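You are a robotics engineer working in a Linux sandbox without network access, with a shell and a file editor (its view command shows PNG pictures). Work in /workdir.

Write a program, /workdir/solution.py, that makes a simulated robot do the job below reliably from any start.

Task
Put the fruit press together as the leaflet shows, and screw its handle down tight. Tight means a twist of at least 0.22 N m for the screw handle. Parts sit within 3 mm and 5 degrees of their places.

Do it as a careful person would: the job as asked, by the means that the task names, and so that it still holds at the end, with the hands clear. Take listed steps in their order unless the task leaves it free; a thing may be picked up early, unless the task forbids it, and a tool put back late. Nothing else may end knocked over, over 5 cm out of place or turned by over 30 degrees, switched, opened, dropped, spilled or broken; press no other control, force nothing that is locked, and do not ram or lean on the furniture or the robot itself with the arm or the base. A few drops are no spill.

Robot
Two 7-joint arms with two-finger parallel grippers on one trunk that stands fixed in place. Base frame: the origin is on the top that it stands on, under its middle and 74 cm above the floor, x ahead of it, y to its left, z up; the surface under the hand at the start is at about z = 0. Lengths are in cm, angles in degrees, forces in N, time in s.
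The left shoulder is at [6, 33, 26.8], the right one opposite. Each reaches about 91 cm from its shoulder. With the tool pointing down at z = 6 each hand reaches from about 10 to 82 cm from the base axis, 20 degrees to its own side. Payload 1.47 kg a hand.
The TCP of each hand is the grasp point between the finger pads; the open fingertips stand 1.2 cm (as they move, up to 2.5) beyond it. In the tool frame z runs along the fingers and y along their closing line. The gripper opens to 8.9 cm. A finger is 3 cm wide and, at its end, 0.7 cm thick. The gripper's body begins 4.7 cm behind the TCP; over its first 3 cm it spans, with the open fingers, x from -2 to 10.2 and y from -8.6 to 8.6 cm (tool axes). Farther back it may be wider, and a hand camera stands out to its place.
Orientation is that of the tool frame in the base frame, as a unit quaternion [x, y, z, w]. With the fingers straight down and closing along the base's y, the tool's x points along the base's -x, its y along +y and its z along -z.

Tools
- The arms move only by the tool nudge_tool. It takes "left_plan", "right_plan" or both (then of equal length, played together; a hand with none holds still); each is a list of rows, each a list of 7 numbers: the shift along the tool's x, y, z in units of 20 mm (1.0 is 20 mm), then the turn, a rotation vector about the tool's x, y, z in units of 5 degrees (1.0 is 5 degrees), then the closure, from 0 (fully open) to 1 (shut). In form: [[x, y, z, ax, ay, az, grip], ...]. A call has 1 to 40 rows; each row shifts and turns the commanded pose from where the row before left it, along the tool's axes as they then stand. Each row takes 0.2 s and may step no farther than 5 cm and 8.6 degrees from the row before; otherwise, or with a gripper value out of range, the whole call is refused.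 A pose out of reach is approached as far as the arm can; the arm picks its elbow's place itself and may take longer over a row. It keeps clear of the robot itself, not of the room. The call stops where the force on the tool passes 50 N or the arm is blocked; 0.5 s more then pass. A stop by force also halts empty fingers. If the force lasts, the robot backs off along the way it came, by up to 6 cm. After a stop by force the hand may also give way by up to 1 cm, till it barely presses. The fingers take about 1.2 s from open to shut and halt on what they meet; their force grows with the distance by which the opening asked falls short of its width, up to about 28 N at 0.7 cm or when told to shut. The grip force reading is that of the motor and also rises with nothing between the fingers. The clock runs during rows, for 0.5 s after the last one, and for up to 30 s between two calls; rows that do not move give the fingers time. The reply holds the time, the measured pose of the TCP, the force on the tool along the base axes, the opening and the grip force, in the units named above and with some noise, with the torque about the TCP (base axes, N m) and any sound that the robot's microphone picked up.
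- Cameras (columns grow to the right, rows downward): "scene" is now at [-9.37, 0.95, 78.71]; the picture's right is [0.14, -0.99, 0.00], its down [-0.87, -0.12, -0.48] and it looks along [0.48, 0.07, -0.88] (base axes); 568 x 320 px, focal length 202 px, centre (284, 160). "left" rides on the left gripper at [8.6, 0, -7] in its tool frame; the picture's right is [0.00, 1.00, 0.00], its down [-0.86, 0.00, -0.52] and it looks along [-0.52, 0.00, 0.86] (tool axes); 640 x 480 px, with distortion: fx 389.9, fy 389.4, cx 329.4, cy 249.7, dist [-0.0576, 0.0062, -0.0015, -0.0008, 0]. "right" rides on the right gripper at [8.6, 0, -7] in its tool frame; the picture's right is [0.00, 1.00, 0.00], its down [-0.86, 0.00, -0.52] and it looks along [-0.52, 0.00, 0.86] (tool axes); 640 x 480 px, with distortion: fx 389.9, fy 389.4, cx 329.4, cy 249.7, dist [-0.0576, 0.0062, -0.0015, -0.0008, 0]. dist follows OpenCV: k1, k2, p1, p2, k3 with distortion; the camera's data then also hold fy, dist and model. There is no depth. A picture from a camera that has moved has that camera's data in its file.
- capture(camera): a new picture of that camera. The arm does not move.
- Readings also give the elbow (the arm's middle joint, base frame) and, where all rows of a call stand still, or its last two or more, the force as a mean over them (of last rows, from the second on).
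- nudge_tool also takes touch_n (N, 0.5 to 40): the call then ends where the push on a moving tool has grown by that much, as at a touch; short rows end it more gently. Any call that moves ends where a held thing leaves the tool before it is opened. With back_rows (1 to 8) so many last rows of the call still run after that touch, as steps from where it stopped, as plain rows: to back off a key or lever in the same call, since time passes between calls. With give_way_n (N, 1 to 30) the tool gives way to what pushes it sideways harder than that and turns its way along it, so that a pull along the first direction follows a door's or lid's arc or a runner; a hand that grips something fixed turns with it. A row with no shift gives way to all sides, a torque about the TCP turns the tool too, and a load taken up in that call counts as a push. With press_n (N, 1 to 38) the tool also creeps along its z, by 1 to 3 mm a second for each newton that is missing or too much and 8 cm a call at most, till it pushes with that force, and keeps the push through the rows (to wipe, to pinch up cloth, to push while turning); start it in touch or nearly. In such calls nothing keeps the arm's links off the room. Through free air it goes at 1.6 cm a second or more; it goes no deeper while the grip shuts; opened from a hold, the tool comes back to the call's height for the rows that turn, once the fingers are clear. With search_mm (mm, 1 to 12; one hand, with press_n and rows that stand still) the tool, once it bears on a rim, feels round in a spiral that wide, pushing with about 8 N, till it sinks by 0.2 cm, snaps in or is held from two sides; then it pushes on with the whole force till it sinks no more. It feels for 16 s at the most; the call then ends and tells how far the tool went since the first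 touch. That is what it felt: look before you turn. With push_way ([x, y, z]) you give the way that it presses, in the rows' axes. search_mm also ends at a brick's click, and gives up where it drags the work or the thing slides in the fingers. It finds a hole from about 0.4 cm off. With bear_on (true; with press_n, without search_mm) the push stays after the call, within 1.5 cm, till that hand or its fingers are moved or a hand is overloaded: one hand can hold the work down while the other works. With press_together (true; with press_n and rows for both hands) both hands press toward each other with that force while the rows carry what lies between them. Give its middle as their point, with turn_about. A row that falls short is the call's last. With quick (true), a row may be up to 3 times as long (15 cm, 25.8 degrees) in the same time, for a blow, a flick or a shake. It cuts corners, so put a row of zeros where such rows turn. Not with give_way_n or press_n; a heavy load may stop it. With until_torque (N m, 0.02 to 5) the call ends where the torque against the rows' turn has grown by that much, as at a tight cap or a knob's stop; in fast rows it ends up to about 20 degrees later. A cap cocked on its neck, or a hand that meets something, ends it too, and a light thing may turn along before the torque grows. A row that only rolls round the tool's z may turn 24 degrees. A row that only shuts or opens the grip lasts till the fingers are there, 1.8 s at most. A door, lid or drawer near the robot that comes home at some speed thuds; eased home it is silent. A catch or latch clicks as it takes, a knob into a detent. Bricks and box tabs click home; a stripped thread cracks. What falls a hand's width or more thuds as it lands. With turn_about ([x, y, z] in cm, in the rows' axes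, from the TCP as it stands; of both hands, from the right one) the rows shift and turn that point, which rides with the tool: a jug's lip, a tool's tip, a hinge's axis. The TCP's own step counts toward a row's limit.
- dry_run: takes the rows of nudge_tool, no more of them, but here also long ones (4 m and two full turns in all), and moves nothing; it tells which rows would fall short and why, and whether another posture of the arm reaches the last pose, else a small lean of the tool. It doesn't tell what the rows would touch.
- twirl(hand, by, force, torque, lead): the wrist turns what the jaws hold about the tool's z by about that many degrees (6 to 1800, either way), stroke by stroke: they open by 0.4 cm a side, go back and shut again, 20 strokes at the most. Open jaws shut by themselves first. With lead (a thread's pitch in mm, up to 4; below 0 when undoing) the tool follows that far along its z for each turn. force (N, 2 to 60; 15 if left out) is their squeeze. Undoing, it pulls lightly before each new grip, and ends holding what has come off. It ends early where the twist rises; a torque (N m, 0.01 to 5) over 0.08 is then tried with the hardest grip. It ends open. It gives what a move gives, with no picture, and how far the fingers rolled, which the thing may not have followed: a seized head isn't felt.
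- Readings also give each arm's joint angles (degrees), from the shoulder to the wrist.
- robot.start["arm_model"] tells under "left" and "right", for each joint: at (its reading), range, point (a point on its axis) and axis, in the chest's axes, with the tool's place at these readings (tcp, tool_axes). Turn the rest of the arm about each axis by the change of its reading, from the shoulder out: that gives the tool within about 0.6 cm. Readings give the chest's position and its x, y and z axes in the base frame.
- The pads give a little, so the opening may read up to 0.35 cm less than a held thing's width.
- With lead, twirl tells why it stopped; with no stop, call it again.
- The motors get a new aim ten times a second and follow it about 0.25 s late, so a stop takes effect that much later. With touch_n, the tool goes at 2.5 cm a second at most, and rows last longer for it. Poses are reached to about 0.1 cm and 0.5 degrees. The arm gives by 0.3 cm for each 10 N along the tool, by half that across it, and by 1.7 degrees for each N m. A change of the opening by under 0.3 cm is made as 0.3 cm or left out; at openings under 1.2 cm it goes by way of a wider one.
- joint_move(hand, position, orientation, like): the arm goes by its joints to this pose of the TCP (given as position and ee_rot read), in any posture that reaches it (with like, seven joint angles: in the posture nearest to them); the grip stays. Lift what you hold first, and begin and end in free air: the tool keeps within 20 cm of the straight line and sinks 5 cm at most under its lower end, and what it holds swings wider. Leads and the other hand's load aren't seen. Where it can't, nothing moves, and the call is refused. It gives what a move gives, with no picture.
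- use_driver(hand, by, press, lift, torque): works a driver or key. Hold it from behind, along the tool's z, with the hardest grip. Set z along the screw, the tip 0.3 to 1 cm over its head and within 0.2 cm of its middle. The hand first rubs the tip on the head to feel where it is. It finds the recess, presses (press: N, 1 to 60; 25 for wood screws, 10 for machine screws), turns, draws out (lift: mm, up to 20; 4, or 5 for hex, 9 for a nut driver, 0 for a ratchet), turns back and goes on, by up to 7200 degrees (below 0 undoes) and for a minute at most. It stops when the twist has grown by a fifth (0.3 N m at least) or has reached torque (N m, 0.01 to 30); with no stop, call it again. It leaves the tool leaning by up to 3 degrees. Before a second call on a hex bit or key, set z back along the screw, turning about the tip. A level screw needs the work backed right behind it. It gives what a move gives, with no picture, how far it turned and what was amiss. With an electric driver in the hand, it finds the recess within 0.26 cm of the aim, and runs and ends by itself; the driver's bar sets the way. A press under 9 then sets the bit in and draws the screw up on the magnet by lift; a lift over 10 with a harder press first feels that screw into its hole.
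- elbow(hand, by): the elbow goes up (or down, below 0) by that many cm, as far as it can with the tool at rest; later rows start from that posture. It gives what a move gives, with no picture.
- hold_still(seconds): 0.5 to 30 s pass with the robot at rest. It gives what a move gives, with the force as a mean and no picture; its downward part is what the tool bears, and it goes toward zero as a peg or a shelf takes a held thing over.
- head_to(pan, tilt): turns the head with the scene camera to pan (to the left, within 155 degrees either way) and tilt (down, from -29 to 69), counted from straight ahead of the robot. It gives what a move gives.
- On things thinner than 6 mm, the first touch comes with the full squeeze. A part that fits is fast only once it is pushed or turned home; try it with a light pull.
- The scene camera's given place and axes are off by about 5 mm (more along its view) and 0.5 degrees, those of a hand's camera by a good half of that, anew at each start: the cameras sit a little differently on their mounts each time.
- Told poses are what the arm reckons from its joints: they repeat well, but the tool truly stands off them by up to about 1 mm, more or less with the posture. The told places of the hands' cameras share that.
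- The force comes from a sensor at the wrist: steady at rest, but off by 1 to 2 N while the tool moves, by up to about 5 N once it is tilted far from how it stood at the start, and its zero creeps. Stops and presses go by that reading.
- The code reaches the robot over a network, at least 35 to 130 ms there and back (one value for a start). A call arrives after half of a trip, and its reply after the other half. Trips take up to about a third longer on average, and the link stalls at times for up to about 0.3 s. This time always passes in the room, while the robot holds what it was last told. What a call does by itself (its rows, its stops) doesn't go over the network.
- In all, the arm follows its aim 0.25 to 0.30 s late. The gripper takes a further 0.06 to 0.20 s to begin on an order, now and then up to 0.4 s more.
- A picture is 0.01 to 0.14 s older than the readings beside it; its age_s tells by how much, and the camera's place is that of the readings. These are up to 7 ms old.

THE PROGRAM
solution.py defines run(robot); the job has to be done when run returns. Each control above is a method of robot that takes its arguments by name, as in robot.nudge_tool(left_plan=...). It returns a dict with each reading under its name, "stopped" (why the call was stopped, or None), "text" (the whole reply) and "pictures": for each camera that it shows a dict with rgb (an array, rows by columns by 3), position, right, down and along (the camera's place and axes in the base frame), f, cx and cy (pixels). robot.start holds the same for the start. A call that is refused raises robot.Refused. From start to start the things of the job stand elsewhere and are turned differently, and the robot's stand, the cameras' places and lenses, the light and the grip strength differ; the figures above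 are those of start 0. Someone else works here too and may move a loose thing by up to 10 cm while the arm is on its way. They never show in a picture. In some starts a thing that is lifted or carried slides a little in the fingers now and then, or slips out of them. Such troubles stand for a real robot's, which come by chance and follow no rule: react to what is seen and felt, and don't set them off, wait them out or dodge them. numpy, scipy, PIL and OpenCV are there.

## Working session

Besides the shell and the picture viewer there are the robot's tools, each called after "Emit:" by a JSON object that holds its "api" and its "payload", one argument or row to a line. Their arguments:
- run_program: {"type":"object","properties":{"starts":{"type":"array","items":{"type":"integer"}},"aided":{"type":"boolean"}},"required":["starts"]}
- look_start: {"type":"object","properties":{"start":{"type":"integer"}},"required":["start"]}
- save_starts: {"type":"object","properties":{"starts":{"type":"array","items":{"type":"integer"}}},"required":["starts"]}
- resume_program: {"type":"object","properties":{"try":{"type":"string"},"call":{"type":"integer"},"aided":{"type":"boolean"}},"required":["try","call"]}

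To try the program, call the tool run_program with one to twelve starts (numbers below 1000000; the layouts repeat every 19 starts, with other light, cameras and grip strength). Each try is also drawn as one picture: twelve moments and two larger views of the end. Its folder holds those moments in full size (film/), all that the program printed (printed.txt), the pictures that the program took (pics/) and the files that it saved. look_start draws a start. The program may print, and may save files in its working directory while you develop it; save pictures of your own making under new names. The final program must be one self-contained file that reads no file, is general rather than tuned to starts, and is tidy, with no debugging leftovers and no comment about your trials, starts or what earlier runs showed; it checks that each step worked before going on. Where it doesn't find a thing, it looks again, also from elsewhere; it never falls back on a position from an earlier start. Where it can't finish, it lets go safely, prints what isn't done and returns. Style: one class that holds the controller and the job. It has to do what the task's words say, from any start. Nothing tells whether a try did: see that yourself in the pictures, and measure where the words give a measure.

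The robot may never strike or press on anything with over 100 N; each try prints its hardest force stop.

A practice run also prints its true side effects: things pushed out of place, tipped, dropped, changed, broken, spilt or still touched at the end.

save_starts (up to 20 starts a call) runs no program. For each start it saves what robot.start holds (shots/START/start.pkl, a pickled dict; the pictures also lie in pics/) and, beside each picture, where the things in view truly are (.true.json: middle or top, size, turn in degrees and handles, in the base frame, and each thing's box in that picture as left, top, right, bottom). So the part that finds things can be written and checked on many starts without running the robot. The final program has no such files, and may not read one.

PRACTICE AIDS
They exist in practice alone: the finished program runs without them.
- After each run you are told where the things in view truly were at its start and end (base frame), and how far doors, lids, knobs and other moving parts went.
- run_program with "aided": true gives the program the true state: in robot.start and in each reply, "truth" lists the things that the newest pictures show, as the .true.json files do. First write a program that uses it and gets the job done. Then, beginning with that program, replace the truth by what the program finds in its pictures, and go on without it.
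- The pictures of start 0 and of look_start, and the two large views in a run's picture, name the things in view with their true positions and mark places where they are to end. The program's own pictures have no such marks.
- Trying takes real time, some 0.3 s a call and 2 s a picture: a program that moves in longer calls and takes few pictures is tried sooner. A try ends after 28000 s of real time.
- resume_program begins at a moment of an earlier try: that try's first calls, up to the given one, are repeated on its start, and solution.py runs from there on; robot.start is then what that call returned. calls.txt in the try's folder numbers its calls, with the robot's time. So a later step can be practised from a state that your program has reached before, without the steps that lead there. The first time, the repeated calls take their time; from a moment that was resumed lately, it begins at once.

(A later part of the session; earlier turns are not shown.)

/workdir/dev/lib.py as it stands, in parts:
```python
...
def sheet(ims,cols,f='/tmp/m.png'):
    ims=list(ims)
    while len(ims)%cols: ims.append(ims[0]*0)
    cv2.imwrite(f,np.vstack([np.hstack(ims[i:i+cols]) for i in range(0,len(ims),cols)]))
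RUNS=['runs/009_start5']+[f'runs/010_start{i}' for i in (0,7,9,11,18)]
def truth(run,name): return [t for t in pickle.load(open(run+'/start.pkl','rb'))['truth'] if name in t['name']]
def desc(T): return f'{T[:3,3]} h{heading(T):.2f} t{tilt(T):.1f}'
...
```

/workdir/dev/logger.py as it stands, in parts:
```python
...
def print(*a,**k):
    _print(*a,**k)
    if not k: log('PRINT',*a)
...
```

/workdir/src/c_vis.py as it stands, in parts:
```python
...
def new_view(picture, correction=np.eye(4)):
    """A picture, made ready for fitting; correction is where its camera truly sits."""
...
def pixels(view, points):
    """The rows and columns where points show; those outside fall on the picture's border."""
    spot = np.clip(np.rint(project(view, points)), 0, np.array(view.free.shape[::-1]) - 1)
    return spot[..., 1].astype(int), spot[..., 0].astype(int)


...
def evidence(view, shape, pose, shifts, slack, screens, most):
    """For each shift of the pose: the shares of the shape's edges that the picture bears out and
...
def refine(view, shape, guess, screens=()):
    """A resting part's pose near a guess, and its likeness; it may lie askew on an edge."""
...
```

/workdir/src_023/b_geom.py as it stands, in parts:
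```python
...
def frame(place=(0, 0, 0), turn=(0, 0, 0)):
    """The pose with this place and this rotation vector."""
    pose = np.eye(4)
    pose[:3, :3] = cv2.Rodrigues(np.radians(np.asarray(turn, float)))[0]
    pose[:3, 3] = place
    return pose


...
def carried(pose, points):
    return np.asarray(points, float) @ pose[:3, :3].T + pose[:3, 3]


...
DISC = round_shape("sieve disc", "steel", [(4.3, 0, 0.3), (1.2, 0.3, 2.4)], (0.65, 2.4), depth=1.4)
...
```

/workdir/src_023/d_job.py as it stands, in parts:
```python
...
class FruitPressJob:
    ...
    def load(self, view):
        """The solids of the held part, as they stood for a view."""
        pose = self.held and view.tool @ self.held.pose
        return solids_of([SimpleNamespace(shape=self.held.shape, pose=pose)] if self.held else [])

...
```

Emit:
{"api": "run_program", "payload": {
  "starts": [133,136,140,142,144,146,148,149,150,157]
}}

```text
start 133: the program ran to its end; ended at 755 s after 481 calls; force stops 0; side effects: none; picture: runs/024_start133/film.png
truly, at the start (base frame, cm): fruit press base middle [33.1, 7.3, 8.2], turned -91.0 degrees; basket stave middle [40.2, 44.7, 5.8], turned -86.0 degrees; basket stave middle [40.7, 38.1, 5.8], turned -86.0 degrees; basket stave middle [41.1, 31.6, 5.8], turned -86.0 degrees; basket stave middle [41.6, 25.0, 5.8], turned -86.0 degrees; basket stave middle [45.2, 45.1, 5.8], turned -86.0 degrees; basket stave middle [45.7, 38.5, 5.8], turned -86.0 degrees; basket stave middle [46.1, 31.9, 5.8], turned -86.0 degrees; basket stave middle [46.6, 25.3, 5.8], turned -86.0 degrees; basket hoop middle [39.4, -14.0, 1.7], turned -90.0 degrees; sieve disc middle [22.0, 28.4, 1.8], turned -102.0 degrees; pressing plate middle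 [19.9, 46.6, 2.6], turned -76.0 degrees; spacer block middle [43.1, -28.0, 2.1], turned -90.0 degrees; spacer block middle [36.0, -26.1, 2.1], turned -105.0 degrees; thrust washer middle [26.1, -27.5, 1.9], turned -90.0 degrees; screw handle middle [26.1, -14.0, 2.0], turned -90.0 degrees
truly, at the end (base frame, cm): fruit press base middle [33.1, 7.3, 8.2], turned -91.0 degrees; basket stave middle [38.1, 11.2, 7.6], turned -46.0 degrees; basket stave middle [28.4, 7.5, 7.6], turned -91.0 degrees; basket stave middle [30.2, 11.4, 7.6], turned -136.0 degrees; basket stave middle [34.2, 12.9, 7.6], turned 178.0 degrees; basket stave middle [37.9, 3.3, 7.6], turned -137.0 degrees; basket stave middle [29.9, 3.4, 7.6], turned 133.0 degrees; basket stave middle [39.6, 7.2, 7.6], turned -92.0 degrees; basket hoop middle [34.0, 7.3, 12.1], turned -92.0 degrees; pressing plate middle [34.1, 7.3, 7.0], turned -145.0 degrees; spacer block middle [34.1, 7.4, 10.3], turned -76.0 degrees; spacer block middle [34.0, 7.3, 12.9], turned -77.0 degrees; thrust washer middle [34.1, 7.4, 14.5], turned -62.0 degrees; screw handle middle [34.0, 7.3, 16.0], turned -70.0 degrees; stave rack middle [35.9, 34.5, 1.3], turned -86.0 degrees
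The press is put together and its handle is tight.

start 136: the program ran to its end; ended at 783 s after 424 calls; force stops 0; side effects: none; picture: runs/024_start136/film.png
truly, at the start (base frame, cm): fruit press base middle [32.4, -4.2, 8.2], turned -88.0 degrees; basket stave middle [41.4, 35.6, 5.8], turned -89.0 degrees; basket stave middle [41.6, 29.0, 5.8], turned -89.0 degrees; basket stave middle [41.7, 22.4, 5.8], turned -89.0 degrees; basket stave middle [41.8, 15.8, 5.8], turned -89.0 degrees; basket stave middle [46.4, 35.7, 5.8], turned -89.0 degrees; basket stave middle [46.5, 29.1, 5.8], turned -89.0 degrees; basket stave middle [46.7, 22.5, 5.8], turned -89.0 degrees; basket stave middle [46.8, 15.9, 5.8], turned -89.0 degrees; basket hoop middle [41.3, -27.3, 1.7], turned -87.0 degrees; sieve disc middle [30.8, 18.7, 2.0], turned -89.0 degrees; pressing plate middle [27.7, 37.3, 2.8], turned 145.0 degrees; spacer block middle [43.1, -38.0, 2.1], turned -90.0 degrees; spacer block middle [34.8, -38.0, 2.1], turned -90.0 degrees; thrust washer middle [26.1, -37.5, 1.9], turned -90.0 degrees; screw handle middle [26.1, -24.0, 2.0], turned -90.0 degrees
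truly, at the end (base frame, cm): fruit press base middle [32.4, -4.2, 8.2], turned -88.0 degrees; basket stave middle [33.5, -9.8, 7.6], turned -178.0 degrees; basket stave middle [38.9, -4.0, 7.6], turned -88.0 degrees; basket stave middle [29.5, -8.3, 7.6], turned 137.0 degrees; basket stave middle [33.2, 1.4, 7.6], turned -178.0 degrees; basket stave middle [29.3, -0.4, 7.6], turned -134.0 degrees; basket stave middle [27.8, -4.4, 7.6], turned -88.0 degrees; basket stave middle [37.4, -8.0, 7.6], turned -134.0 degrees; basket stave middle [37.2, -0.1, 7.6], turned 137.0 degrees; basket hoop middle [33.3, -4.2, 12.1], turned -88.0 degrees; pressing plate middle [33.3, -4.2, 7.0], turned 98.0 degrees; spacer block middle [33.4, -4.1, 10.3], turned -89.0 degrees; spacer block middle [33.3, -4.2, 12.9], turned -58.0 degrees; screw handle middle [33.3, -4.2, 16.0], turned -67.0 degrees; hoop board middle [34.6, -29.5, 0.8], turned -90.0 degrees
The press is put together and its handle is tight.

start 140: the program ran to its end; ended at 850 s after 453 calls; force stops 0; side effects: none; picture: runs/024_start140/film.png
truly, at the start (base frame, cm): fruit press base middle [32.7, 10.1, 8.2], turned -91.0 degrees; basket stave middle [42.5, 51.4, 5.8], turned -94.0 degrees; basket stave middle [42.0, 44.8, 5.8], turned -94.0 degrees; basket stave middle [41.4, 38.2, 5.8], turned -94.0 degrees; basket stave middle [40.9, 31.7, 5.8], turned -94.0 degrees; basket stave middle [47.4, 51.0, 5.8], turned -94.0 degrees; basket stave middle [46.9, 44.4, 5.8], turned -94.0 degrees; basket stave middle [46.4, 37.9, 5.8], turned -94.0 degrees; basket stave middle [45.9, 31.3, 5.8], turned -94.0 degrees; basket hoop middle [39.4, -9.0, 1.7], turned -90.0 degrees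; sieve disc middle [35.8, 45.1, 2.0], turned 175.0 degrees; pressing plate middle [23.8, 52.7, 2.7], turned -174.0 degrees; spacer block middle [41.8, -22.0, 2.1], turned 16.0 degrees; spacer block middle [34.8, -23.0, 2.1], turned -90.0 degrees; thrust washer middle [26.1, -22.5, 1.9], turned -90.0 degrees; screw handle middle [26.1, -9.0, 2.0], turned -90.0 degrees
truly, at the end (base frame, cm): fruit press base middle [32.7, 10.1, 8.2], turned -91.0 degrees; basket stave middle [39.2, 9.9, 7.6], turned -91.0 degrees; basket stave middle [28.0, 10.2, 7.6], turned -92.0 degrees; basket stave middle [33.8, 15.6, 7.6], turned 178.0 degrees; basket stave middle [37.5, 6.0, 7.6], turned -136.0 degrees; basket stave middle [29.5, 6.2, 7.6], turned 134.0 degrees; basket stave middle [33.5, 4.4, 7.6], turned 178.0 degrees; basket stave middle [37.6, 13.9, 7.6], turned -46.0 degrees; basket stave middle [29.7, 14.1, 7.6], turned -136.0 degrees; basket hoop middle [33.5, 10.1, 12.1], turned -91.0 degrees; pressing plate middle [33.5, 10.0, 7.0], turned 113.0 degrees; spacer block middle [33.6, 10.1, 10.3], turned 0.0 degrees; spacer block middle [33.7, 10.1, 12.9], turned -76.0 degrees; thrust washer middle [33.6, 10.1, 14.5], turned -78.0 degrees; screw handle middle [33.6, 10.0, 16.0], turned -69.0 degrees; stave rack middle [36.7, 41.9, 1.3], turned -94.0 degrees
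Trying again, since the fingers missed the sieve disc.
The press is put together and its handle is tight.

start 142: the program ran to its end; ended at 2712 s after 1810 calls; force stops 0; side effects: none; picture: runs/024_start142/film.png
truly, at the start (base frame, cm): fruit press base middle [31.5, -4.7, 8.2], turned -91.0 degrees; basket stave middle [41.6, 33.7, 5.8], turned -91.0 degrees; basket stave middle [41.4, 27.1, 5.8], turned -91.0 degrees; basket stave middle [41.2, 20.5, 5.8], turned -91.0 degrees; basket stave middle [41.1, 13.9, 5.8], turned -91.0 degrees; basket stave middle [46.6, 33.6, 5.8], turned -91.0 degrees; basket stave middle [46.4, 27.0, 5.8], turned -91.0 degrees; basket stave middle [46.2, 20.4, 5.8], turned -91.0 degrees; basket stave middle [46.1, 13.8, 5.8], turned -91.0 degrees; basket hoop middle [41.5, -24.1, 1.7], turned 100.0 degrees; sieve disc middle [34.1, 12.7, 2.0], turned -179.0 degrees; pressing plate middle [25.0, 30.4, 2.8], turned -8.0 degrees; spacer block middle [43.1, -38.0, 2.1], turned -90.0 degrees; spacer block middle [34.8, -38.0, 2.1], turned -90.0 degrees; thrust washer middle [28.5, -39.4, 1.7], turned -73.0 degrees; screw handle middle [26.1, -24.0, 2.0], turned -90.0 degrees
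truly, at the end (base frame, cm): fruit press base middle [31.5, -4.7, 8.2], turned -91.0 degrees; basket stave middle [41.6, 33.7, 5.8], turned -91.0 degrees; basket stave middle [41.4, 27.1, 5.8], turned -91.0 degrees; basket stave middle [41.2, 20.5, 5.8], turned -91.0 degrees; basket stave middle [41.1, 13.9, 5.8], turned -91.0 degrees; basket stave middle [46.6, 33.6, 5.8], turned -91.0 degrees; basket stave middle [46.4, 27.0, 5.8], turned -91.0 degrees; basket stave middle [46.2, 20.4, 5.8], turned -91.0 degrees; basket stave middle [46.1, 13.8, 5.8], turned -91.0 degrees; basket hoop middle [41.5, -24.1, 1.7], turned 100.0 degrees; sieve disc middle [34.1, 12.7, 2.0], turned -179.0 degrees; pressing plate middle [25.0, 30.4, 2.8], turned -8.0 degrees; spacer block middle [43.1, -38.0, 2.1], turned -90.0 degrees; spacer block middle [34.8, -38.0, 2.1], turned -90.0 degrees; thrust washer middle [28.5, -39.4, 1.7], turned -73.0 degrees; screw handle middle [26.1, -24.0, 2.0], turned -90.0 degrees
Trying again, since the sieve disc doesn't show clearly.
Trying again, since the sieve disc doesn't show clearly.
Trying again, since the sieve disc doesn't show clearly.
Trying again, since the sieve disc doesn't show clearly.
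Trying again, since the sieve disc doesn't show clearly.
Trying again, since the sieve disc doesn't show clearly.
Trying again, since the sieve disc doesn't show clearly.
Trying again, since the sieve disc doesn't show clearly.
Trying again, since the sieve disc doesn't show clearly.
Trying again, since the sieve disc doesn't show clearly.
Stopped, since the sieve disc couldn't be fitted. Not done: fit 1 x sieve disc, fit 8 x stave, fit 1 x hoop, fit 1 x pressing plate, fit 2 x spacer block, fit 1 x washer, fit 1 x handle, screw the handle tight.

start 144: the program ran to its end; ended at 765 s after 440 calls; force stops 0; side effects: none; picture: runs/024_start144/film.png
truly, at the start (base frame, cm): fruit press base middle [32.7, -2.7, 8.2], turned -92.0 degrees; basket stave middle [40.3, 36.0, 5.8], turned -85.0 degrees; basket stave middle [40.8, 29.4, 5.8], turned -85.0 degrees; basket stave middle [41.4, 22.8, 5.8], turned -85.0 degrees; basket stave middle [41.9, 16.2, 5.8], turned -85.0 degrees; basket stave middle [45.3, 36.4, 5.8], turned -85.0 degrees; basket stave middle [45.8, 29.8, 5.8], turned -85.0 degrees; basket stave middle [46.3, 23.2, 5.8], turned -85.0 degrees; basket stave middle [46.9, 16.6, 5.8], turned -85.0 degrees; basket hoop middle [40.8, -21.5, 1.7], turned -80.0 degrees; sieve disc middle [26.6, 17.7, 2.0], turned 172.0 degrees; pressing plate middle [20.0, 32.6, 2.5], turned -43.0 degrees; spacer block middle [43.1, -38.0, 2.1], turned -90.0 degrees; spacer block middle [32.7, -33.4, 2.1], turned 71.0 degrees; thrust washer middle [26.1, -37.5, 1.9], turned -90.0 degrees; screw handle middle [26.1, -24.0, 2.0], turned -90.0 degrees
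truly, at the end (base frame, cm): fruit press base middle [32.7, -2.7, 8.2], turned -92.0 degrees; basket stave middle [28.0, -2.5, 7.6], turned -93.0 degrees; basket stave middle [39.2, -2.9, 7.6], turned -92.0 degrees; basket stave middle [29.8, 1.5, 7.6], turned -137.0 degrees; basket stave middle [33.8, 2.9, 7.6], turned 178.0 degrees; basket stave middle [29.5, -6.5, 7.6], turned 133.0 degrees; basket stave middle [33.4, -8.3, 7.6], turned 177.0 degrees; basket stave middle [37.4, -6.8, 7.6], turned -138.0 degrees; basket stave middle [37.7, 1.1, 7.6], turned -47.0 degrees; basket hoop middle [33.6, -2.6, 12.1], turned -92.0 degrees; pressing plate middle [33.6, -2.6, 7.0], turned -160.0 degrees; spacer block middle [33.6, -2.7, 12.9], turned -63.0 degrees; spacer block middle [33.7, -2.7, 10.3], turned 98.0 degrees; screw handle middle [33.6, -2.7, 16.0], turned -69.0 degrees; hoop board middle [34.6, -29.5, 0.8], turned -90.0 degrees
The press is put together and its handle is tight.

start 146: the program ran to its end; ended at 770 s after 438 calls; force stops 0; side effects: none; picture: runs/024_start146/film.png
truly, at the start (base frame, cm): fruit press base middle [33.5, 16.3, 8.2], turned -83.0 degrees; basket stave middle [39.6, 53.4, 5.8], turned -90.0 degrees; basket stave middle [39.6, 46.8, 5.8], turned -90.0 degrees; basket stave middle [39.6, 40.2, 5.8], turned -90.0 degrees; basket stave middle [39.6, 33.6, 5.8], turned -90.0 degrees; basket stave middle [44.6, 53.4, 5.8], turned -90.0 degrees; basket stave middle [44.6, 46.8, 5.8], turned -90.0 degrees; basket stave middle [44.6, 40.2, 5.8], turned -90.0 degrees; basket stave middle [44.6, 33.6, 5.8], turned -90.0 degrees; basket hoop middle [37.5, -4.4, 1.7], turned -175.0 degrees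; sieve disc middle [28.3, 33.2, 2.0], turned 71.0 degrees; pressing plate middle [26.1, 56.9, 2.8], turned -155.0 degrees; spacer block middle [43.1, -18.0, 2.1], turned -90.0 degrees; spacer block middle [34.1, -16.2, 2.1], turned -146.0 degrees; thrust washer middle [26.1, -17.5, 1.9], turned -90.0 degrees; screw handle middle [26.1, -4.0, 2.0], turned -90.0 degrees
truly, at the end (base frame, cm): fruit press base middle [33.5, 16.3, 8.2], turned -83.0 degrees; basket stave middle [33.8, 22.0, 7.6], turned -174.0 degrees; basket stave middle [37.9, 20.8, 7.6], turned -38.0 degrees; basket stave middle [28.8, 15.7, 7.6], turned -83.0 degrees; basket stave middle [35.1, 10.9, 7.6], turned -173.0 degrees; basket stave middle [30.9, 12.0, 7.6], turned 142.0 degrees; basket stave middle [40.0, 17.0, 7.6], turned -83.0 degrees; basket stave middle [38.8, 13.0, 7.6], turned -128.0 degrees; basket stave middle [30.0, 19.9, 7.6], turned -128.0 degrees; basket hoop middle [34.4, 16.5, 12.1], turned -173.0 degrees; pressing plate middle [34.4, 16.4, 7.0], turned 149.0 degrees; spacer block middle [34.5, 16.4, 12.9], turned -69.0 degrees; spacer block middle [34.4, 16.4, 10.3], turned -126.0 degrees; thrust washer middle [34.4, 16.4, 14.5], turned -84.0 degrees; screw handle middle [34.4, 16.4, 16.0], turned -60.0 degrees; stave rack middle [34.6, 43.5, 1.3], turned -90.0 degrees
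The press is put together and its handle is tight.

start 148: the program ran to its end; ended at 844 s after 478 calls; force stops 0; side effects: none; picture: runs/024_start148/film.png
truly, at the start (base frame, cm): fruit press base middle [27.3, 11.3, 8.2], turned -83.0 degrees; basket stave middle [34.6, 48.4, 5.8], turned -90.0 degrees; basket stave middle [34.6, 41.8, 5.8], turned -90.0 degrees; basket stave middle [34.6, 35.2, 5.8], turned -90.0 degrees; basket stave middle [34.6, 28.6, 5.8], turned -90.0 degrees; basket stave middle [39.6, 48.4, 5.8], turned -90.0 degrees; basket stave middle [39.6, 41.8, 5.8], turned -90.0 degrees; basket stave middle [39.6, 35.2, 5.8], turned -90.0 degrees; basket stave middle [39.6, 28.6, 5.8], turned -90.0 degrees; basket hoop middle [33.8, -9.9, 1.7], turned 92.0 degrees; sieve disc middle [20.2, 33.7, 2.0], turned 14.0 degrees; pressing plate middle [22.0, 54.8, 2.5], turned -105.0 degrees; spacer block middle [38.5, -24.2, 2.1], turned 12.0 degrees; spacer block middle [27.6, -22.7, 2.1], turned -20.0 degrees; thrust washer middle [21.1, -22.5, 1.9], turned -90.0 degrees; screw handle middle [21.1, -9.0, 2.0], turned -90.0 degrees
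truly, at the end (base frame, cm): fruit press base middle [27.3, 11.3, 8.2], turned -83.0 degrees; basket stave middle [24.8, 7.0, 7.6], turned 142.0 degrees; basket stave middle [27.6, 17.0, 7.6], turned -173.0 degrees; basket stave middle [33.8, 12.1, 7.6], turned -83.0 degrees; basket stave middle [29.0, 5.9, 7.6], turned -173.0 degrees; basket stave middle [22.7, 10.8, 7.6], turned -83.0 degrees; basket stave middle [31.7, 15.9, 7.6], turned -38.0 degrees; basket stave middle [32.7, 8.1, 7.6], turned -128.0 degrees; basket stave middle [23.9, 14.9, 7.6], turned -128.0 degrees; basket hoop middle [28.1, 11.5, 12.1], turned 97.0 degrees; pressing plate middle [28.3, 11.4, 7.0], turned 180.0 degrees; spacer block middle [28.3, 11.5, 12.9], turned 50.0 degrees; spacer block middle [28.3, 11.4, 10.3], turned -11.0 degrees; thrust washer middle [28.1, 11.5, 14.5], turned -113.0 degrees; screw handle middle [28.3, 11.4, 16.0], turned -60.0 degrees; stave rack middle [29.6, 38.5, 1.3], turned -90.0 degrees
Trying again, since the pressing plate slipped out of the fingers.
The press is put together and its handle is tight.

start 149: the program ran to its end; ended at 777 s after 449 calls; force stops 0; side effects: none; picture: runs/024_start149/film.png
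truly, at the start (base frame, cm): fruit press base middle [33.1, 11.5, 8.2], turned -85.0 degrees; basket stave middle [39.6, 48.4, 5.8], turned -90.0 degrees; basket stave middle [39.6, 41.8, 5.8], turned -90.0 degrees; basket stave middle [39.6, 35.2, 5.8], turned -90.0 degrees; basket stave middle [39.6, 28.6, 5.8], turned -90.0 degrees; basket stave middle [44.6, 48.4, 5.8], turned -90.0 degrees; basket stave middle [44.6, 41.8, 5.8], turned -90.0 degrees; basket stave middle [44.6, 35.2, 5.8], turned -90.0 degrees; basket stave middle [44.6, 28.6, 5.8], turned -90.0 degrees; basket hoop middle [39.4, -9.0, 1.7], turned -90.0 degrees; sieve disc middle [20.4, 30.9, 1.8], turned -34.0 degrees; pressing plate middle [28.2, 48.3, 2.8], turned 56.0 degrees; spacer block middle [43.1, -23.0, 2.1], turned -90.0 degrees; spacer block middle [34.8, -23.0, 2.1], turned -90.0 degrees; thrust washer middle [26.1, -22.5, 1.9], turned -90.0 degrees; screw handle middle [26.1, -9.0, 2.0], turned -90.0 degrees
truly, at the end (base frame, cm): fruit press base middle [33.1, 11.5, 8.2], turned -85.0 degrees; basket stave middle [39.6, 12.1, 7.6], turned -85.0 degrees; basket stave middle [28.4, 11.0, 7.6], turned -85.0 degrees; basket stave middle [29.6, 15.1, 7.6], turned -130.0 degrees; basket stave middle [37.6, 15.9, 7.6], turned -40.0 degrees; basket stave middle [34.5, 6.0, 7.6], turned -175.0 degrees; basket stave middle [30.4, 7.2, 7.6], turned 140.0 degrees; basket stave middle [38.3, 8.0, 7.6], turned -130.0 degrees; basket stave middle [33.5, 17.1, 7.6], turned -175.0 degrees; basket hoop middle [34.0, 11.7, 12.1], turned -85.0 degrees; pressing plate middle [34.0, 11.5, 7.0], turned -1.0 degrees; spacer block middle [34.0, 11.5, 10.3], turned -85.0 degrees; spacer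 block middle [34.0, 11.6, 12.9], turned -85.0 degrees; thrust washer middle [34.0, 11.6, 14.5], turned -85.0 degrees; screw handle middle [34.0, 11.5, 16.0], turned -61.0 degrees; stave rack middle [34.6, 38.5, 1.3], turned -90.0 degrees
The press is put together and its handle is tight.

start 150: the program ran to its end; ended at 761 s after 438 calls; force stops 0; side effects: none; picture: runs/024_start150/film.png
truly, at the start (base frame, cm): fruit press base middle [26.4, 12.0, 8.2], turned -90.0 degrees; basket stave middle [35.4, 49.3, 5.8], turned -89.0 degrees; basket stave middle [35.5, 42.7, 5.8], turned -89.0 degrees; basket stave middle [35.7, 36.2, 5.8], turned -89.0 degrees; basket stave middle [35.9, 29.6, 5.8], turned -89.0 degrees; basket stave middle [40.4, 49.5, 5.8], turned -89.0 degrees; basket stave middle [40.5, 42.9, 5.8], turned -89.0 degrees; basket stave middle [40.7, 36.3, 5.8], turned -89.0 degrees; basket stave middle [40.9, 29.7, 5.8], turned -89.0 degrees; basket hoop middle [35.0, -8.5, 1.7], turned -91.0 degrees; sieve disc middle [27.9, 28.7, 2.0], turned -16.0 degrees; pressing plate middle [19.8, 52.4, 2.8], turned 46.0 degrees; spacer block middle [38.5, -22.5, 2.1], turned -91.0 degrees; spacer block middle [28.8, -21.0, 2.1], turned 105.0 degrees; thrust washer middle [21.5, -21.8, 1.9], turned -91.0 degrees; screw handle middle [21.7, -8.3, 2.0], turned -91.0 degrees
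truly, at the end (base frame, cm): fruit press base middle [26.4, 12.0, 8.2], turned -90.0 degrees; basket stave middle [27.3, 17.6, 7.6], turned -180.0 degrees; basket stave middle [27.3, 6.4, 7.6], turned 180.0 degrees; basket stave middle [21.7, 12.0, 7.6], turned -90.0 degrees; basket stave middle [23.3, 15.9, 7.6], turned -135.0 degrees; basket stave middle [31.3, 16.0, 7.6], turned -45.0 degrees; basket stave middle [23.3, 8.0, 7.6], turned 135.0 degrees; basket stave middle [31.3, 8.0, 7.6], turned -135.0 degrees; basket stave middle [32.9, 12.0, 7.6], turned -90.0 degrees; basket hoop middle [27.3, 12.1, 12.1], turned -90.0 degrees; pressing plate middle [27.3, 11.9, 7.0], turned -24.0 degrees; spacer block middle [27.3, 12.1, 12.9], turned -76.0 degrees; spacer block middle [27.3, 12.1, 10.3], turned 119.0 degrees; thrust washer middle [27.2, 12.1, 14.5], turned -91.0 degrees; screw handle middle [27.3, 12.0, 16.0], turned -67.0 degrees; stave rack middle [30.6, 39.3, 1.3], turned -89.0 degrees
The press is put together and its handle is tight.

start 157: the program ran to its end; ended at 858 s after 478 calls; force stops 0; side effects: none; picture: runs/024_start157/film.png
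truly, at the start (base frame, cm): fruit press base middle [21.4, 22.0, 8.2], turned -90.0 degrees; basket stave middle [29.9, 60.1, 5.8], turned -86.0 degrees; basket stave middle [30.3, 53.5, 5.8], turned -86.0 degrees; basket stave middle [30.8, 46.9, 5.8], turned -86.0 degrees; basket stave middle [31.2, 40.3, 5.8], turned -86.0 degrees; basket stave middle [34.9, 60.4, 5.8], turned -86.0 degrees; basket stave middle [35.3, 53.8, 5.8], turned -86.0 degrees; basket stave middle [35.8, 47.2, 5.8], turned -86.0 degrees; basket stave middle [36.2, 40.6, 5.8], turned -86.0 degrees; basket hoop middle [28.5, 4.0, 1.7], turned -13.0 degrees; spacer block middle [33.1, -13.0, 2.1], turned -90.0 degrees; spacer block middle [23.3, -13.2, 2.1], turned 134.0 degrees; thrust washer middle [16.1, -12.5, 1.9], turned -90.0 degrees; screw handle middle [16.1, 1.0, 2.0], turned -90.0 degrees; fruit press leaflet middle [50.7, -9.3, 13.3], turned -92.0 degrees; stave rack middle [25.6, 49.9, 1.3], turned -86.0 degrees
truly, at the end (base frame, cm): fruit press base middle [21.4, 22.0, 8.2], turned -90.0 degrees; basket stave middle [18.4, 26.0, 7.6], turned -135.0 degrees; basket stave middle [16.7, 22.0, 7.6], turned -90.0 degrees; basket stave middle [26.2, 18.0, 7.6], turned -135.0 degrees; basket stave middle [22.3, 16.4, 7.6], turned -180.0 degrees; basket stave middle [22.3, 27.6, 7.6], turned 0.0 degrees; basket stave middle [18.3, 18.1, 7.6], turned -45.0 degrees; basket stave middle [27.9, 22.0, 7.6], turned -90.0 degrees; basket stave middle [26.3, 26.0, 7.6], turned -45.0 degrees; basket hoop middle [22.3, 22.1, 12.1], turned 45.0 degrees; pressing plate middle [22.3, 22.1, 7.0], turned 157.0 degrees; spacer block middle [22.3, 22.1, 10.3], turned 90.0 degrees; spacer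 block middle [22.3, 22.1, 12.9], turned -61.0 degrees; thrust washer middle [22.3, 22.1, 14.5], turned 60.0 degrees; screw handle middle [22.3, 22.0, 16.0], turned 113.0 degrees; stave rack middle [25.5, 49.9, 1.3], turned -86.0 degrees
The press is put together and its handle is tight.
```

```bash
cd /workdir
ls runs/024_start142/pics/*.png | sed -n 14,26p | tr '\n' ' '; python3 - <<'E'
import cv2,glob,numpy as np,json
F=sorted(glob.glob('runs/024_start142/pics/*.png'))
ims=[]
for f in F[15:23]:
    im=cv2.resize(cv2.imread(f),(400,300),interpolation=cv2.INTER_AREA); cv2.putText(im,f.split('/')[-1]+str(json.load(open(f[:-4]+'.json'))['position']),(4,16),0,.45,(0,255,255),1); ims.append(im)
cv2.imwrite('/tmp/m.png',np.vstack([np.hstack(ims[:4]),np.hstack(ims[4:])]))
E
```

```text
runs/024_start142/pics/044_left.png runs/024_start142/pics/048_left.png runs/024_start142/pics/051_left.png runs/024_start142/pics/055_left.png runs/024_start142/pics/059_left.png runs/024_start142/pics/063_left.png runs/024_start142/pics/069_left.png runs/024_start142/pics/073_left.png runs/024_start142/pics/077_left.png runs/024_start142/pics/080_left.png runs/024_start142/pics/086_left.png runs/024_start142/pics/090_left.png runs/024_start142/pics/094_left.png 
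```

View /tmp/m.png

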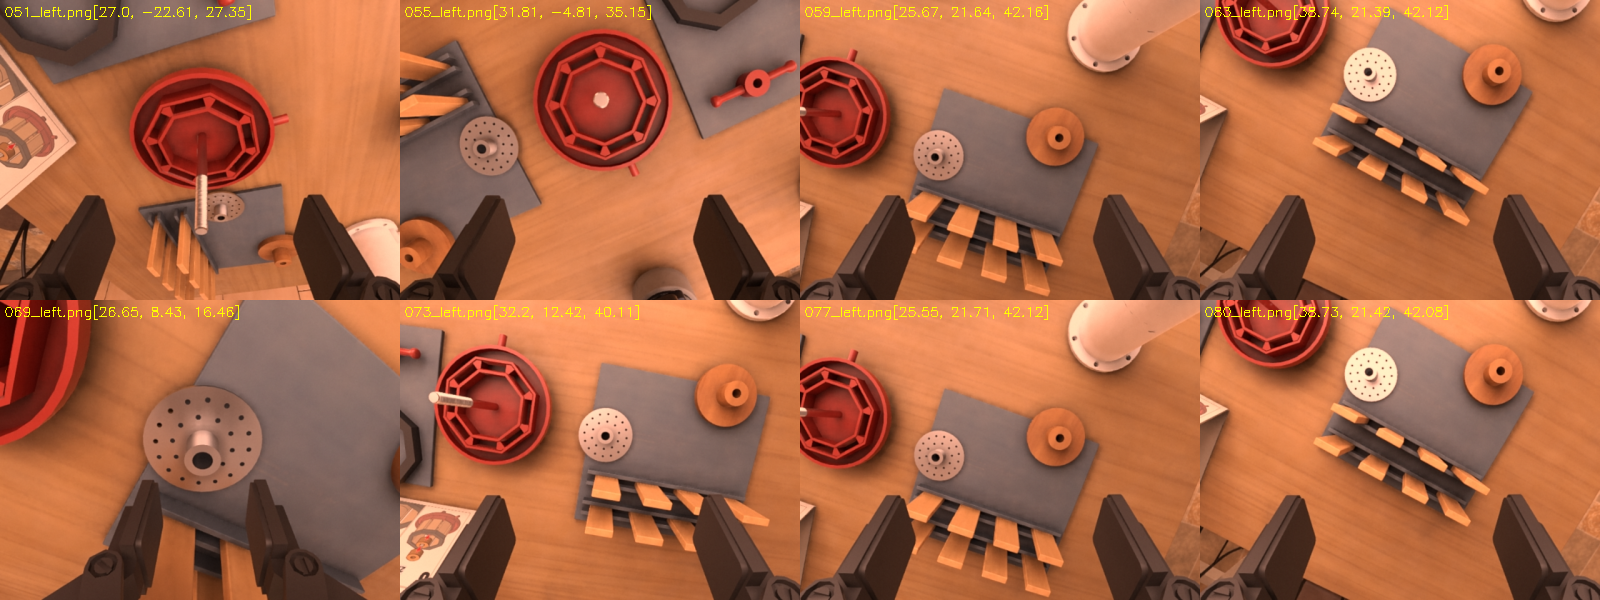

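```bash
cd /workdir; cat >> dev/lib.py <<'E'
import json
def pv(f,w=8.88):
    c=json.load(open(f[:-4]+'.json')); c['rgb']=cv2.imread(f)[...,::-1].copy(); v=new_view(c); v.rgb=c['rgb']; v.pic=c; return v
E
cat > /tmp/c1.py <<'E'
exec(open('dev/lib.py').read())
w=pv('runs/024_start142/pics/069_left.png'); T=frame((34.1,12.7,0.8))
s,P=refine(w,DISC,T); print('score',s,desc(P),np.ravel(evidence(w,DISC,P,np.zeros((1,3)),0,(),400)))
px=w.image[pixels(w,carried(P,DISC.skin))]; print('sat',(1-px.min(1)/px.max(1)).round(2))
print(w.pic.keys())
# finger colour per run and hand
R=[]
for run in sorted(glob.glob('runs/0[12]*_start*')):
    for h in ('left','right'):
        F=sorted(glob.glob(f'{run}/pics/*_{h}.png'))[1:6]
        if len(F)<5: continue
        C=[]
        for f in F:
            im=cv2.imread(f)[...,::-1].astype(float); p=np.vstack([im[400:450,75:125].reshape(-1,3),im[400:450,535:585].reshape(-1,3)]); C.append(np.median(p,0))
        C=np.array(C); R.append((run[5:],h,np.median(C,0),(C/C[:,1:2]).std(0)))
R.sort(key=lambda r:r[2][0]/r[2][2]); seen=set(); R=[r for r in R if (k:=(r[0].split('start')[1],r[1])) not in seen and not seen.add(k)]
print(len(R))
for r in R[:5]+R[len(R)//2-1:len(R)//2+1]+R[-9:]: print(r[0],r[1],r[2],(r[2]/r[2][1]).round(2),r[3].round(2))
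E
python3 /tmp/c1.py
```

```text
score 0.08135792951822843 [34.846 13.316  1.546] h0.01 t0.1 [ 0.171  1.     3.    13.   ]
sat [0.35 0.26 0.29 0.36 0.44 0.42 0.42 0.42 0.39 0.49 0.54 0.57 0.64]
dict_keys(['position', 'right', 'down', 'along', 'f', 'cx', 'cy', 'fy', 'dist', 'model', 'age_s', 'rgb'])
134
023_start122 left [51. 56. 62.] [0.91 1.   1.11] [0.02 0.   0.02]
022_start94 left [50. 55. 60.] [0.91 1.   1.09] [0.03 0.   0.04]
018_start69 left [53. 58. 63.] [0.91 1.   1.09] [0.03 0.   0.05]
018_start75 left [56. 61. 66.] [0.92 1.   1.08] [0.03 0.   0.04]
015_start40 right [51. 54. 60.] [0.94 1.   1.11] [0.08 0.   0.08]
014_start35 right [64. 62. 63.] [1.03 1.   1.02] [0.04 0.   0.05]
016_start54 left [64. 64. 63.] [1.   1.   0.98] [0.04 0.   0.05]
024_start136 right [83. 77. 72.] [1.08 1.   0.94] [0.03 0.   0.04]
024_start157 left [66. 62. 56.] [1.06 1.   0.9 ] [0.04 0.   0.05]
016_start52 right [65. 59. 55.] [1.1  1.   0.93] [0.06 0.   0.05]
015_start46 right [76. 68. 64.] [1.12 1.   0.94] [0.03 0.   0.05]
010_start9 left [53. 49. 44.] [1.08 1.   0.9 ] [0.03 0.   0.04]
016_start51 left [69. 61. 57.] [1.13 1.   0.93] [0.04 0.   0.04]
024_start157 right [44. 41. 36.] [1.07 1.   0.88] [0.05 0.   0.06]
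023_start100 right [45. 40. 35.] [1.12 1.   0.88] [0.07 0.   0.06]
024_start142 left [70. 46. 36.] [1.52 1.   0.78] [0.05 0.   0.04]
```

Emit:
{"api": "save_starts", "payload": {
  "starts": [142,200,201,202,203,204,205,206,207,208,209,210,211,212,213,214,215,216,217,218]
}}

```text
shots/142: start.pkl, pics/000_scene.true.json, pics/000_right.true.json, pics/000_left.true.json
shots/200: start.pkl, pics/000_scene.true.json, pics/000_right.true.json, pics/000_left.true.json
shots/201: start.pkl, pics/000_scene.true.json, pics/000_right.true.json, pics/000_left.true.json
shots/202: start.pkl, pics/000_scene.true.json, pics/000_right.true.json, pics/000_left.true.json
shots/203: start.pkl, pics/000_scene.true.json, pics/000_right.true.json, pics/000_left.true.json
shots/204: start.pkl, pics/000_scene.true.json, pics/000_right.true.json, pics/000_left.true.json
shots/205: start.pkl, pics/000_scene.true.json, pics/000_right.true.json, pics/000_left.true.json
shots/206: start.pkl, pics/000_scene.true.json, pics/000_right.true.json, pics/000_left.true.json
shots/207: start.pkl, pics/000_scene.true.json, pics/000_right.true.json, pics/000_left.true.json
shots/208: start.pkl, pics/000_scene.true.json, pics/000_right.true.json, pics/000_left.true.json
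shots/209: start.pkl, pics/000_scene.true.json, pics/000_right.true.json, pics/000_left.true.json
shots/210: start.pkl, pics/000_scene.true.json, pics/000_right.true.json, pics/000_left.true.json
shots/211: start.pkl, pics/000_scene.true.json, pics/000_right.true.json, pics/000_left.true.json
shots/212: start.pkl, pics/000_scene.true.json, pics/000_right.true.json, pics/000_left.true.json
shots/213: start.pkl, pics/000_scene.true.json, pics/000_right.true.json, pics/000_left.true.json
shots/214: start.pkl, pics/000_scene.true.json, pics/000_right.true.json, pics/000_left.true.json
shots/215: start.pkl, pics/000_scene.true.json, pics/000_right.true.json, pics/000_left.true.json
shots/216: start.pkl, pics/000_scene.true.json, pics/000_right.true.json, pics/000_left.true.json
shots/217: start.pkl, pics/000_scene.true.json, pics/000_right.true.json, pics/000_left.true.json
shots/218: start.pkl, pics/000_scene.true.json, pics/000_right.true.json, pics/000_left.true.json
```

```bash
cd /workdir; ls shots | tr '\n' ' '; ls shots/142 shots/142/pics
```

```text
0 1 10 11 12 13 14 142 15 16 17 18 2 200 201 202 203 204 205 206 207 208 209 210 211 212 213 214 215 216 217 218 3 4 5 6 7 8 9 shots/142:
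pics
start.pkl

shots/142/pics:
000_left.json
000_left.png
000_left.true.json
000_right.json
000_right.png
000_right.true.json
000_scene.json
000_scene.png
000_scene.true.json
```

Emit:
{"api": "save_starts", "payload": {
  "starts": [219,220,221,222,223,224,225,226,227,228,229,230,231,232,233,234,235,236,237,238]
}}

```text
shots/219: start.pkl, pics/000_scene.true.json, pics/000_right.true.json, pics/000_left.true.json
shots/220: start.pkl, pics/000_scene.true.json, pics/000_right.true.json, pics/000_left.true.json
shots/221: start.pkl, pics/000_scene.true.json, pics/000_right.true.json, pics/000_left.true.json
shots/222: start.pkl, pics/000_scene.true.json, pics/000_right.true.json, pics/000_left.true.json
shots/223: start.pkl, pics/000_scene.true.json, pics/000_right.true.json, pics/000_left.true.json
shots/224: start.pkl, pics/000_scene.true.json, pics/000_right.true.json, pics/000_left.true.json
shots/225: start.pkl, pics/000_scene.true.json, pics/000_right.true.json, pics/000_left.true.json
shots/226: start.pkl, pics/000_scene.true.json, pics/000_right.true.json, pics/000_left.true.json
shots/227: start.pkl, pics/000_scene.true.json, pics/000_right.true.json, pics/000_left.true.json
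shots/228: start.pkl, pics/000_scene.true.json, pics/000_right.true.json, pics/000_left.true.json
shots/229: start.pkl, pics/000_scene.true.json, pics/000_right.true.json, pics/000_left.true.json
shots/230: start.pkl, pics/000_scene.true.json, pics/000_right.true.json, pics/000_left.true.json
shots/231: start.pkl, pics/000_scene.true.json, pics/000_right.true.json, pics/000_left.true.json
shots/232: start.pkl, pics/000_scene.true.json, pics/000_right.true.json, pics/000_left.true.json
shots/233: start.pkl, pics/000_scene.true.json, pics/000_right.true.json, pics/000_left.true.json
shots/234: start.pkl, pics/000_scene.true.json, pics/000_right.true.json, pics/000_left.true.json
shots/235: start.pkl, pics/000_scene.true.json, pics/000_right.true.json, pics/000_left.true.json
shots/236: start.pkl, pics/000_scene.true.json, pics/000_right.true.json, pics/000_left.true.json
shots/237: start.pkl, pics/000_scene.true.json, pics/000_right.true.json, pics/000_left.true.json
shots/238: start.pkl, pics/000_scene.true.json, pics/000_right.true.json, pics/000_left.true.json
```

Emit:
{"api": "save_starts", "payload": {
  "starts": [239,240,241,242,243,244,245,246,247,248,249,250,251,252,253,254,255,256,257,258]
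}}

```text
shots/239: start.pkl, pics/000_scene.true.json, pics/000_right.true.json, pics/000_left.true.json
shots/240: start.pkl, pics/000_scene.true.json, pics/000_right.true.json, pics/000_left.true.json
shots/241: start.pkl, pics/000_scene.true.json, pics/000_right.true.json, pics/000_left.true.json
shots/242: start.pkl, pics/000_scene.true.json, pics/000_right.true.json, pics/000_left.true.json
shots/243: start.pkl, pics/000_scene.true.json, pics/000_right.true.json, pics/000_left.true.json
shots/244: start.pkl, pics/000_scene.true.json, pics/000_right.true.json, pics/000_left.true.json
shots/245: start.pkl, pics/000_scene.true.json, pics/000_right.true.json, pics/000_left.true.json
shots/246: start.pkl, pics/000_scene.true.json, pics/000_right.true.json, pics/000_left.true.json
shots/247: start.pkl, pics/000_scene.true.json, pics/000_right.true.json, pics/000_left.true.json
shots/248: start.pkl, pics/000_scene.true.json, pics/000_right.true.json, pics/000_left.true.json
shots/249: start.pkl, pics/000_scene.true.json, pics/000_right.true.json, pics/000_left.true.json
shots/250: start.pkl, pics/000_scene.true.json, pics/000_right.true.json, pics/000_left.true.json
shots/251: start.pkl, pics/000_scene.true.json, pics/000_right.true.json, pics/000_left.true.json
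shots/252: start.pkl, pics/000_scene.true.json, pics/000_right.true.json, pics/000_left.true.json
shots/253: start.pkl, pics/000_scene.true.json, pics/000_right.true.json, pics/000_left.true.json
shots/254: start.pkl, pics/000_scene.true.json, pics/000_right.true.json, pics/000_left.true.json
shots/255: start.pkl, pics/000_scene.true.json, pics/000_right.true.json, pics/000_left.true.json
shots/256: start.pkl, pics/000_scene.true.json, pics/000_right.true.json, pics/000_left.true.json
shots/257: start.pkl, pics/000_scene.true.json, pics/000_right.true.json, pics/000_left.true.json
shots/258: start.pkl, pics/000_scene.true.json, pics/000_right.true.json, pics/000_left.true.json
```

Emit:
{"api": "save_starts", "payload": {
  "starts": [259,260,261,262,263,264,265,266,267,268,269,270,271,272,273,274,275,276,277,278]
}}

```text
shots/259: start.pkl, pics/000_scene.true.json, pics/000_right.true.json, pics/000_left.true.json
shots/260: start.pkl, pics/000_scene.true.json, pics/000_right.true.json, pics/000_left.true.json
shots/261: start.pkl, pics/000_scene.true.json, pics/000_right.true.json, pics/000_left.true.json
shots/262: start.pkl, pics/000_scene.true.json, pics/000_right.true.json, pics/000_left.true.json
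shots/263: start.pkl, pics/000_scene.true.json, pics/000_right.true.json, pics/000_left.true.json
shots/264: start.pkl, pics/000_scene.true.json, pics/000_right.true.json, pics/000_left.true.json
shots/265: start.pkl, pics/000_scene.true.json, pics/000_right.true.json, pics/000_left.true.json
shots/266: start.pkl, pics/000_scene.true.json, pics/000_right.true.json, pics/000_left.true.json
shots/267: start.pkl, pics/000_scene.true.json, pics/000_right.true.json, pics/000_left.true.json
shots/268: start.pkl, pics/000_scene.true.json, pics/000_right.true.json, pics/000_left.true.json
shots/269: start.pkl, pics/000_scene.true.json, pics/000_right.true.json, pics/000_left.true.json
shots/270: start.pkl, pics/000_scene.true.json, pics/000_right.true.json, pics/000_left.true.json
shots/271: start.pkl, pics/000_scene.true.json, pics/000_right.true.json, pics/000_left.true.json
shots/272: start.pkl, pics/000_scene.true.json, pics/000_right.true.json, pics/000_left.true.json
shots/273: start.pkl, pics/000_scene.true.json, pics/000_right.true.json, pics/000_left.true.json
shots/274: start.pkl, pics/000_scene.true.json, pics/000_right.true.json, pics/000_left.true.json
shots/275: start.pkl, pics/000_scene.true.json, pics/000_right.true.json, pics/000_left.true.json
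shots/276: start.pkl, pics/000_scene.true.json, pics/000_right.true.json, pics/000_left.true.json
shots/277: start.pkl, pics/000_scene.true.json, pics/000_right.true.json, pics/000_left.true.json
shots/278: start.pkl, pics/000_scene.true.json, pics/000_right.true.json, pics/000_left.true.json
```

```bash
cd /workdir; cat > dev/t_cast.py <<'E'
exec(open('dev/lib.py').read())
R=[]
for d in glob.glob('shots/*'):
    st=pickle.load(open(d+'/start.pkl','rb'))
    for h in ('left','right'):
        im=st['pictures'][h]['rgb'].astype(float); c=np.median(np.vstack([im[400:450,75:125].reshape(-1,3),im[400:450,535:585].reshape(-1,3)]),0)
        g=im.mean(2); R.append((d[6:],h,c,np.log(c[0]/c[2]),np.log(c[1]**2/c[0]/c[2]),np.median(g),(im.max(2)>250).mean(),np.median(abs(cv2.Laplacian(g,-1)))))
print(len(R))
for name,k in (('R/B',3),('green',4),('bright',5),('clipped',6),('grain',7)):
    R.sort(key=lambda r:r[k]); print(name,' '.join(f'{r[0]}{r[1][0]}:{r[k]:.2f}' for r in R[:5]+[R[len(R)//2]]+R[-6:]))
pick=lambda k,i: sorted(R,key=lambda r:r[k])[i]
ims=[]
for r in [pick(3,0),pick(3,1),pick(3,-1),pick(3,-2),pick(3,-3),pick(4,0),pick(4,-1),pick(5,0),pick(5,-1),pick(7,-1)]:
    im=cv2.resize(cv2.imread(f'shots/{r[0]}/pics/000_{r[1]}.png'),(300,225),interpolation=cv2.INTER_AREA); cv2.putText(im,r[0]+r[1],(4,16),0,.5,(0,255,255),1); ims.append(im)
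sheet(ims,5)
E
python3 dev/t_cast.py
```

```text
198
R/B 212l:-0.23 256l:-0.17 222r:-0.14 210r:-0.13 254r:-0.13 12r:0.02 257r:0.18 213l:0.18 8r:0.19 2r:0.21 271l:0.27 142l:0.63
green 142l:-0.19 15l:-0.09 240l:-0.09 234l:-0.09 255r:-0.08 251l:-0.01 223l:0.06 242r:0.07 218r:0.07 0r:0.07 212l:0.08 226l:0.12
bright 272r:81.67 8r:85.00 224r:85.00 227r:88.33 225r:88.67 254l:108.33 5l:132.33 216l:137.00 13l:141.00 3l:141.67 259l:161.00 233l:234.33
clipped 272r:0.00 8r:0.00 224r:0.00 227r:0.00 213r:0.00 266r:0.00 275l:0.07 246l:0.08 142l:0.08 259l:0.11 250r:0.12 233l:0.63
grain 272l:1.67 267r:1.67 202r:1.67 264l:1.67 266l:1.67 7r:3.00 18r:5.67 229l:5.67 6r:5.67 263r:5.67 142r:6.00 238l:6.00
```

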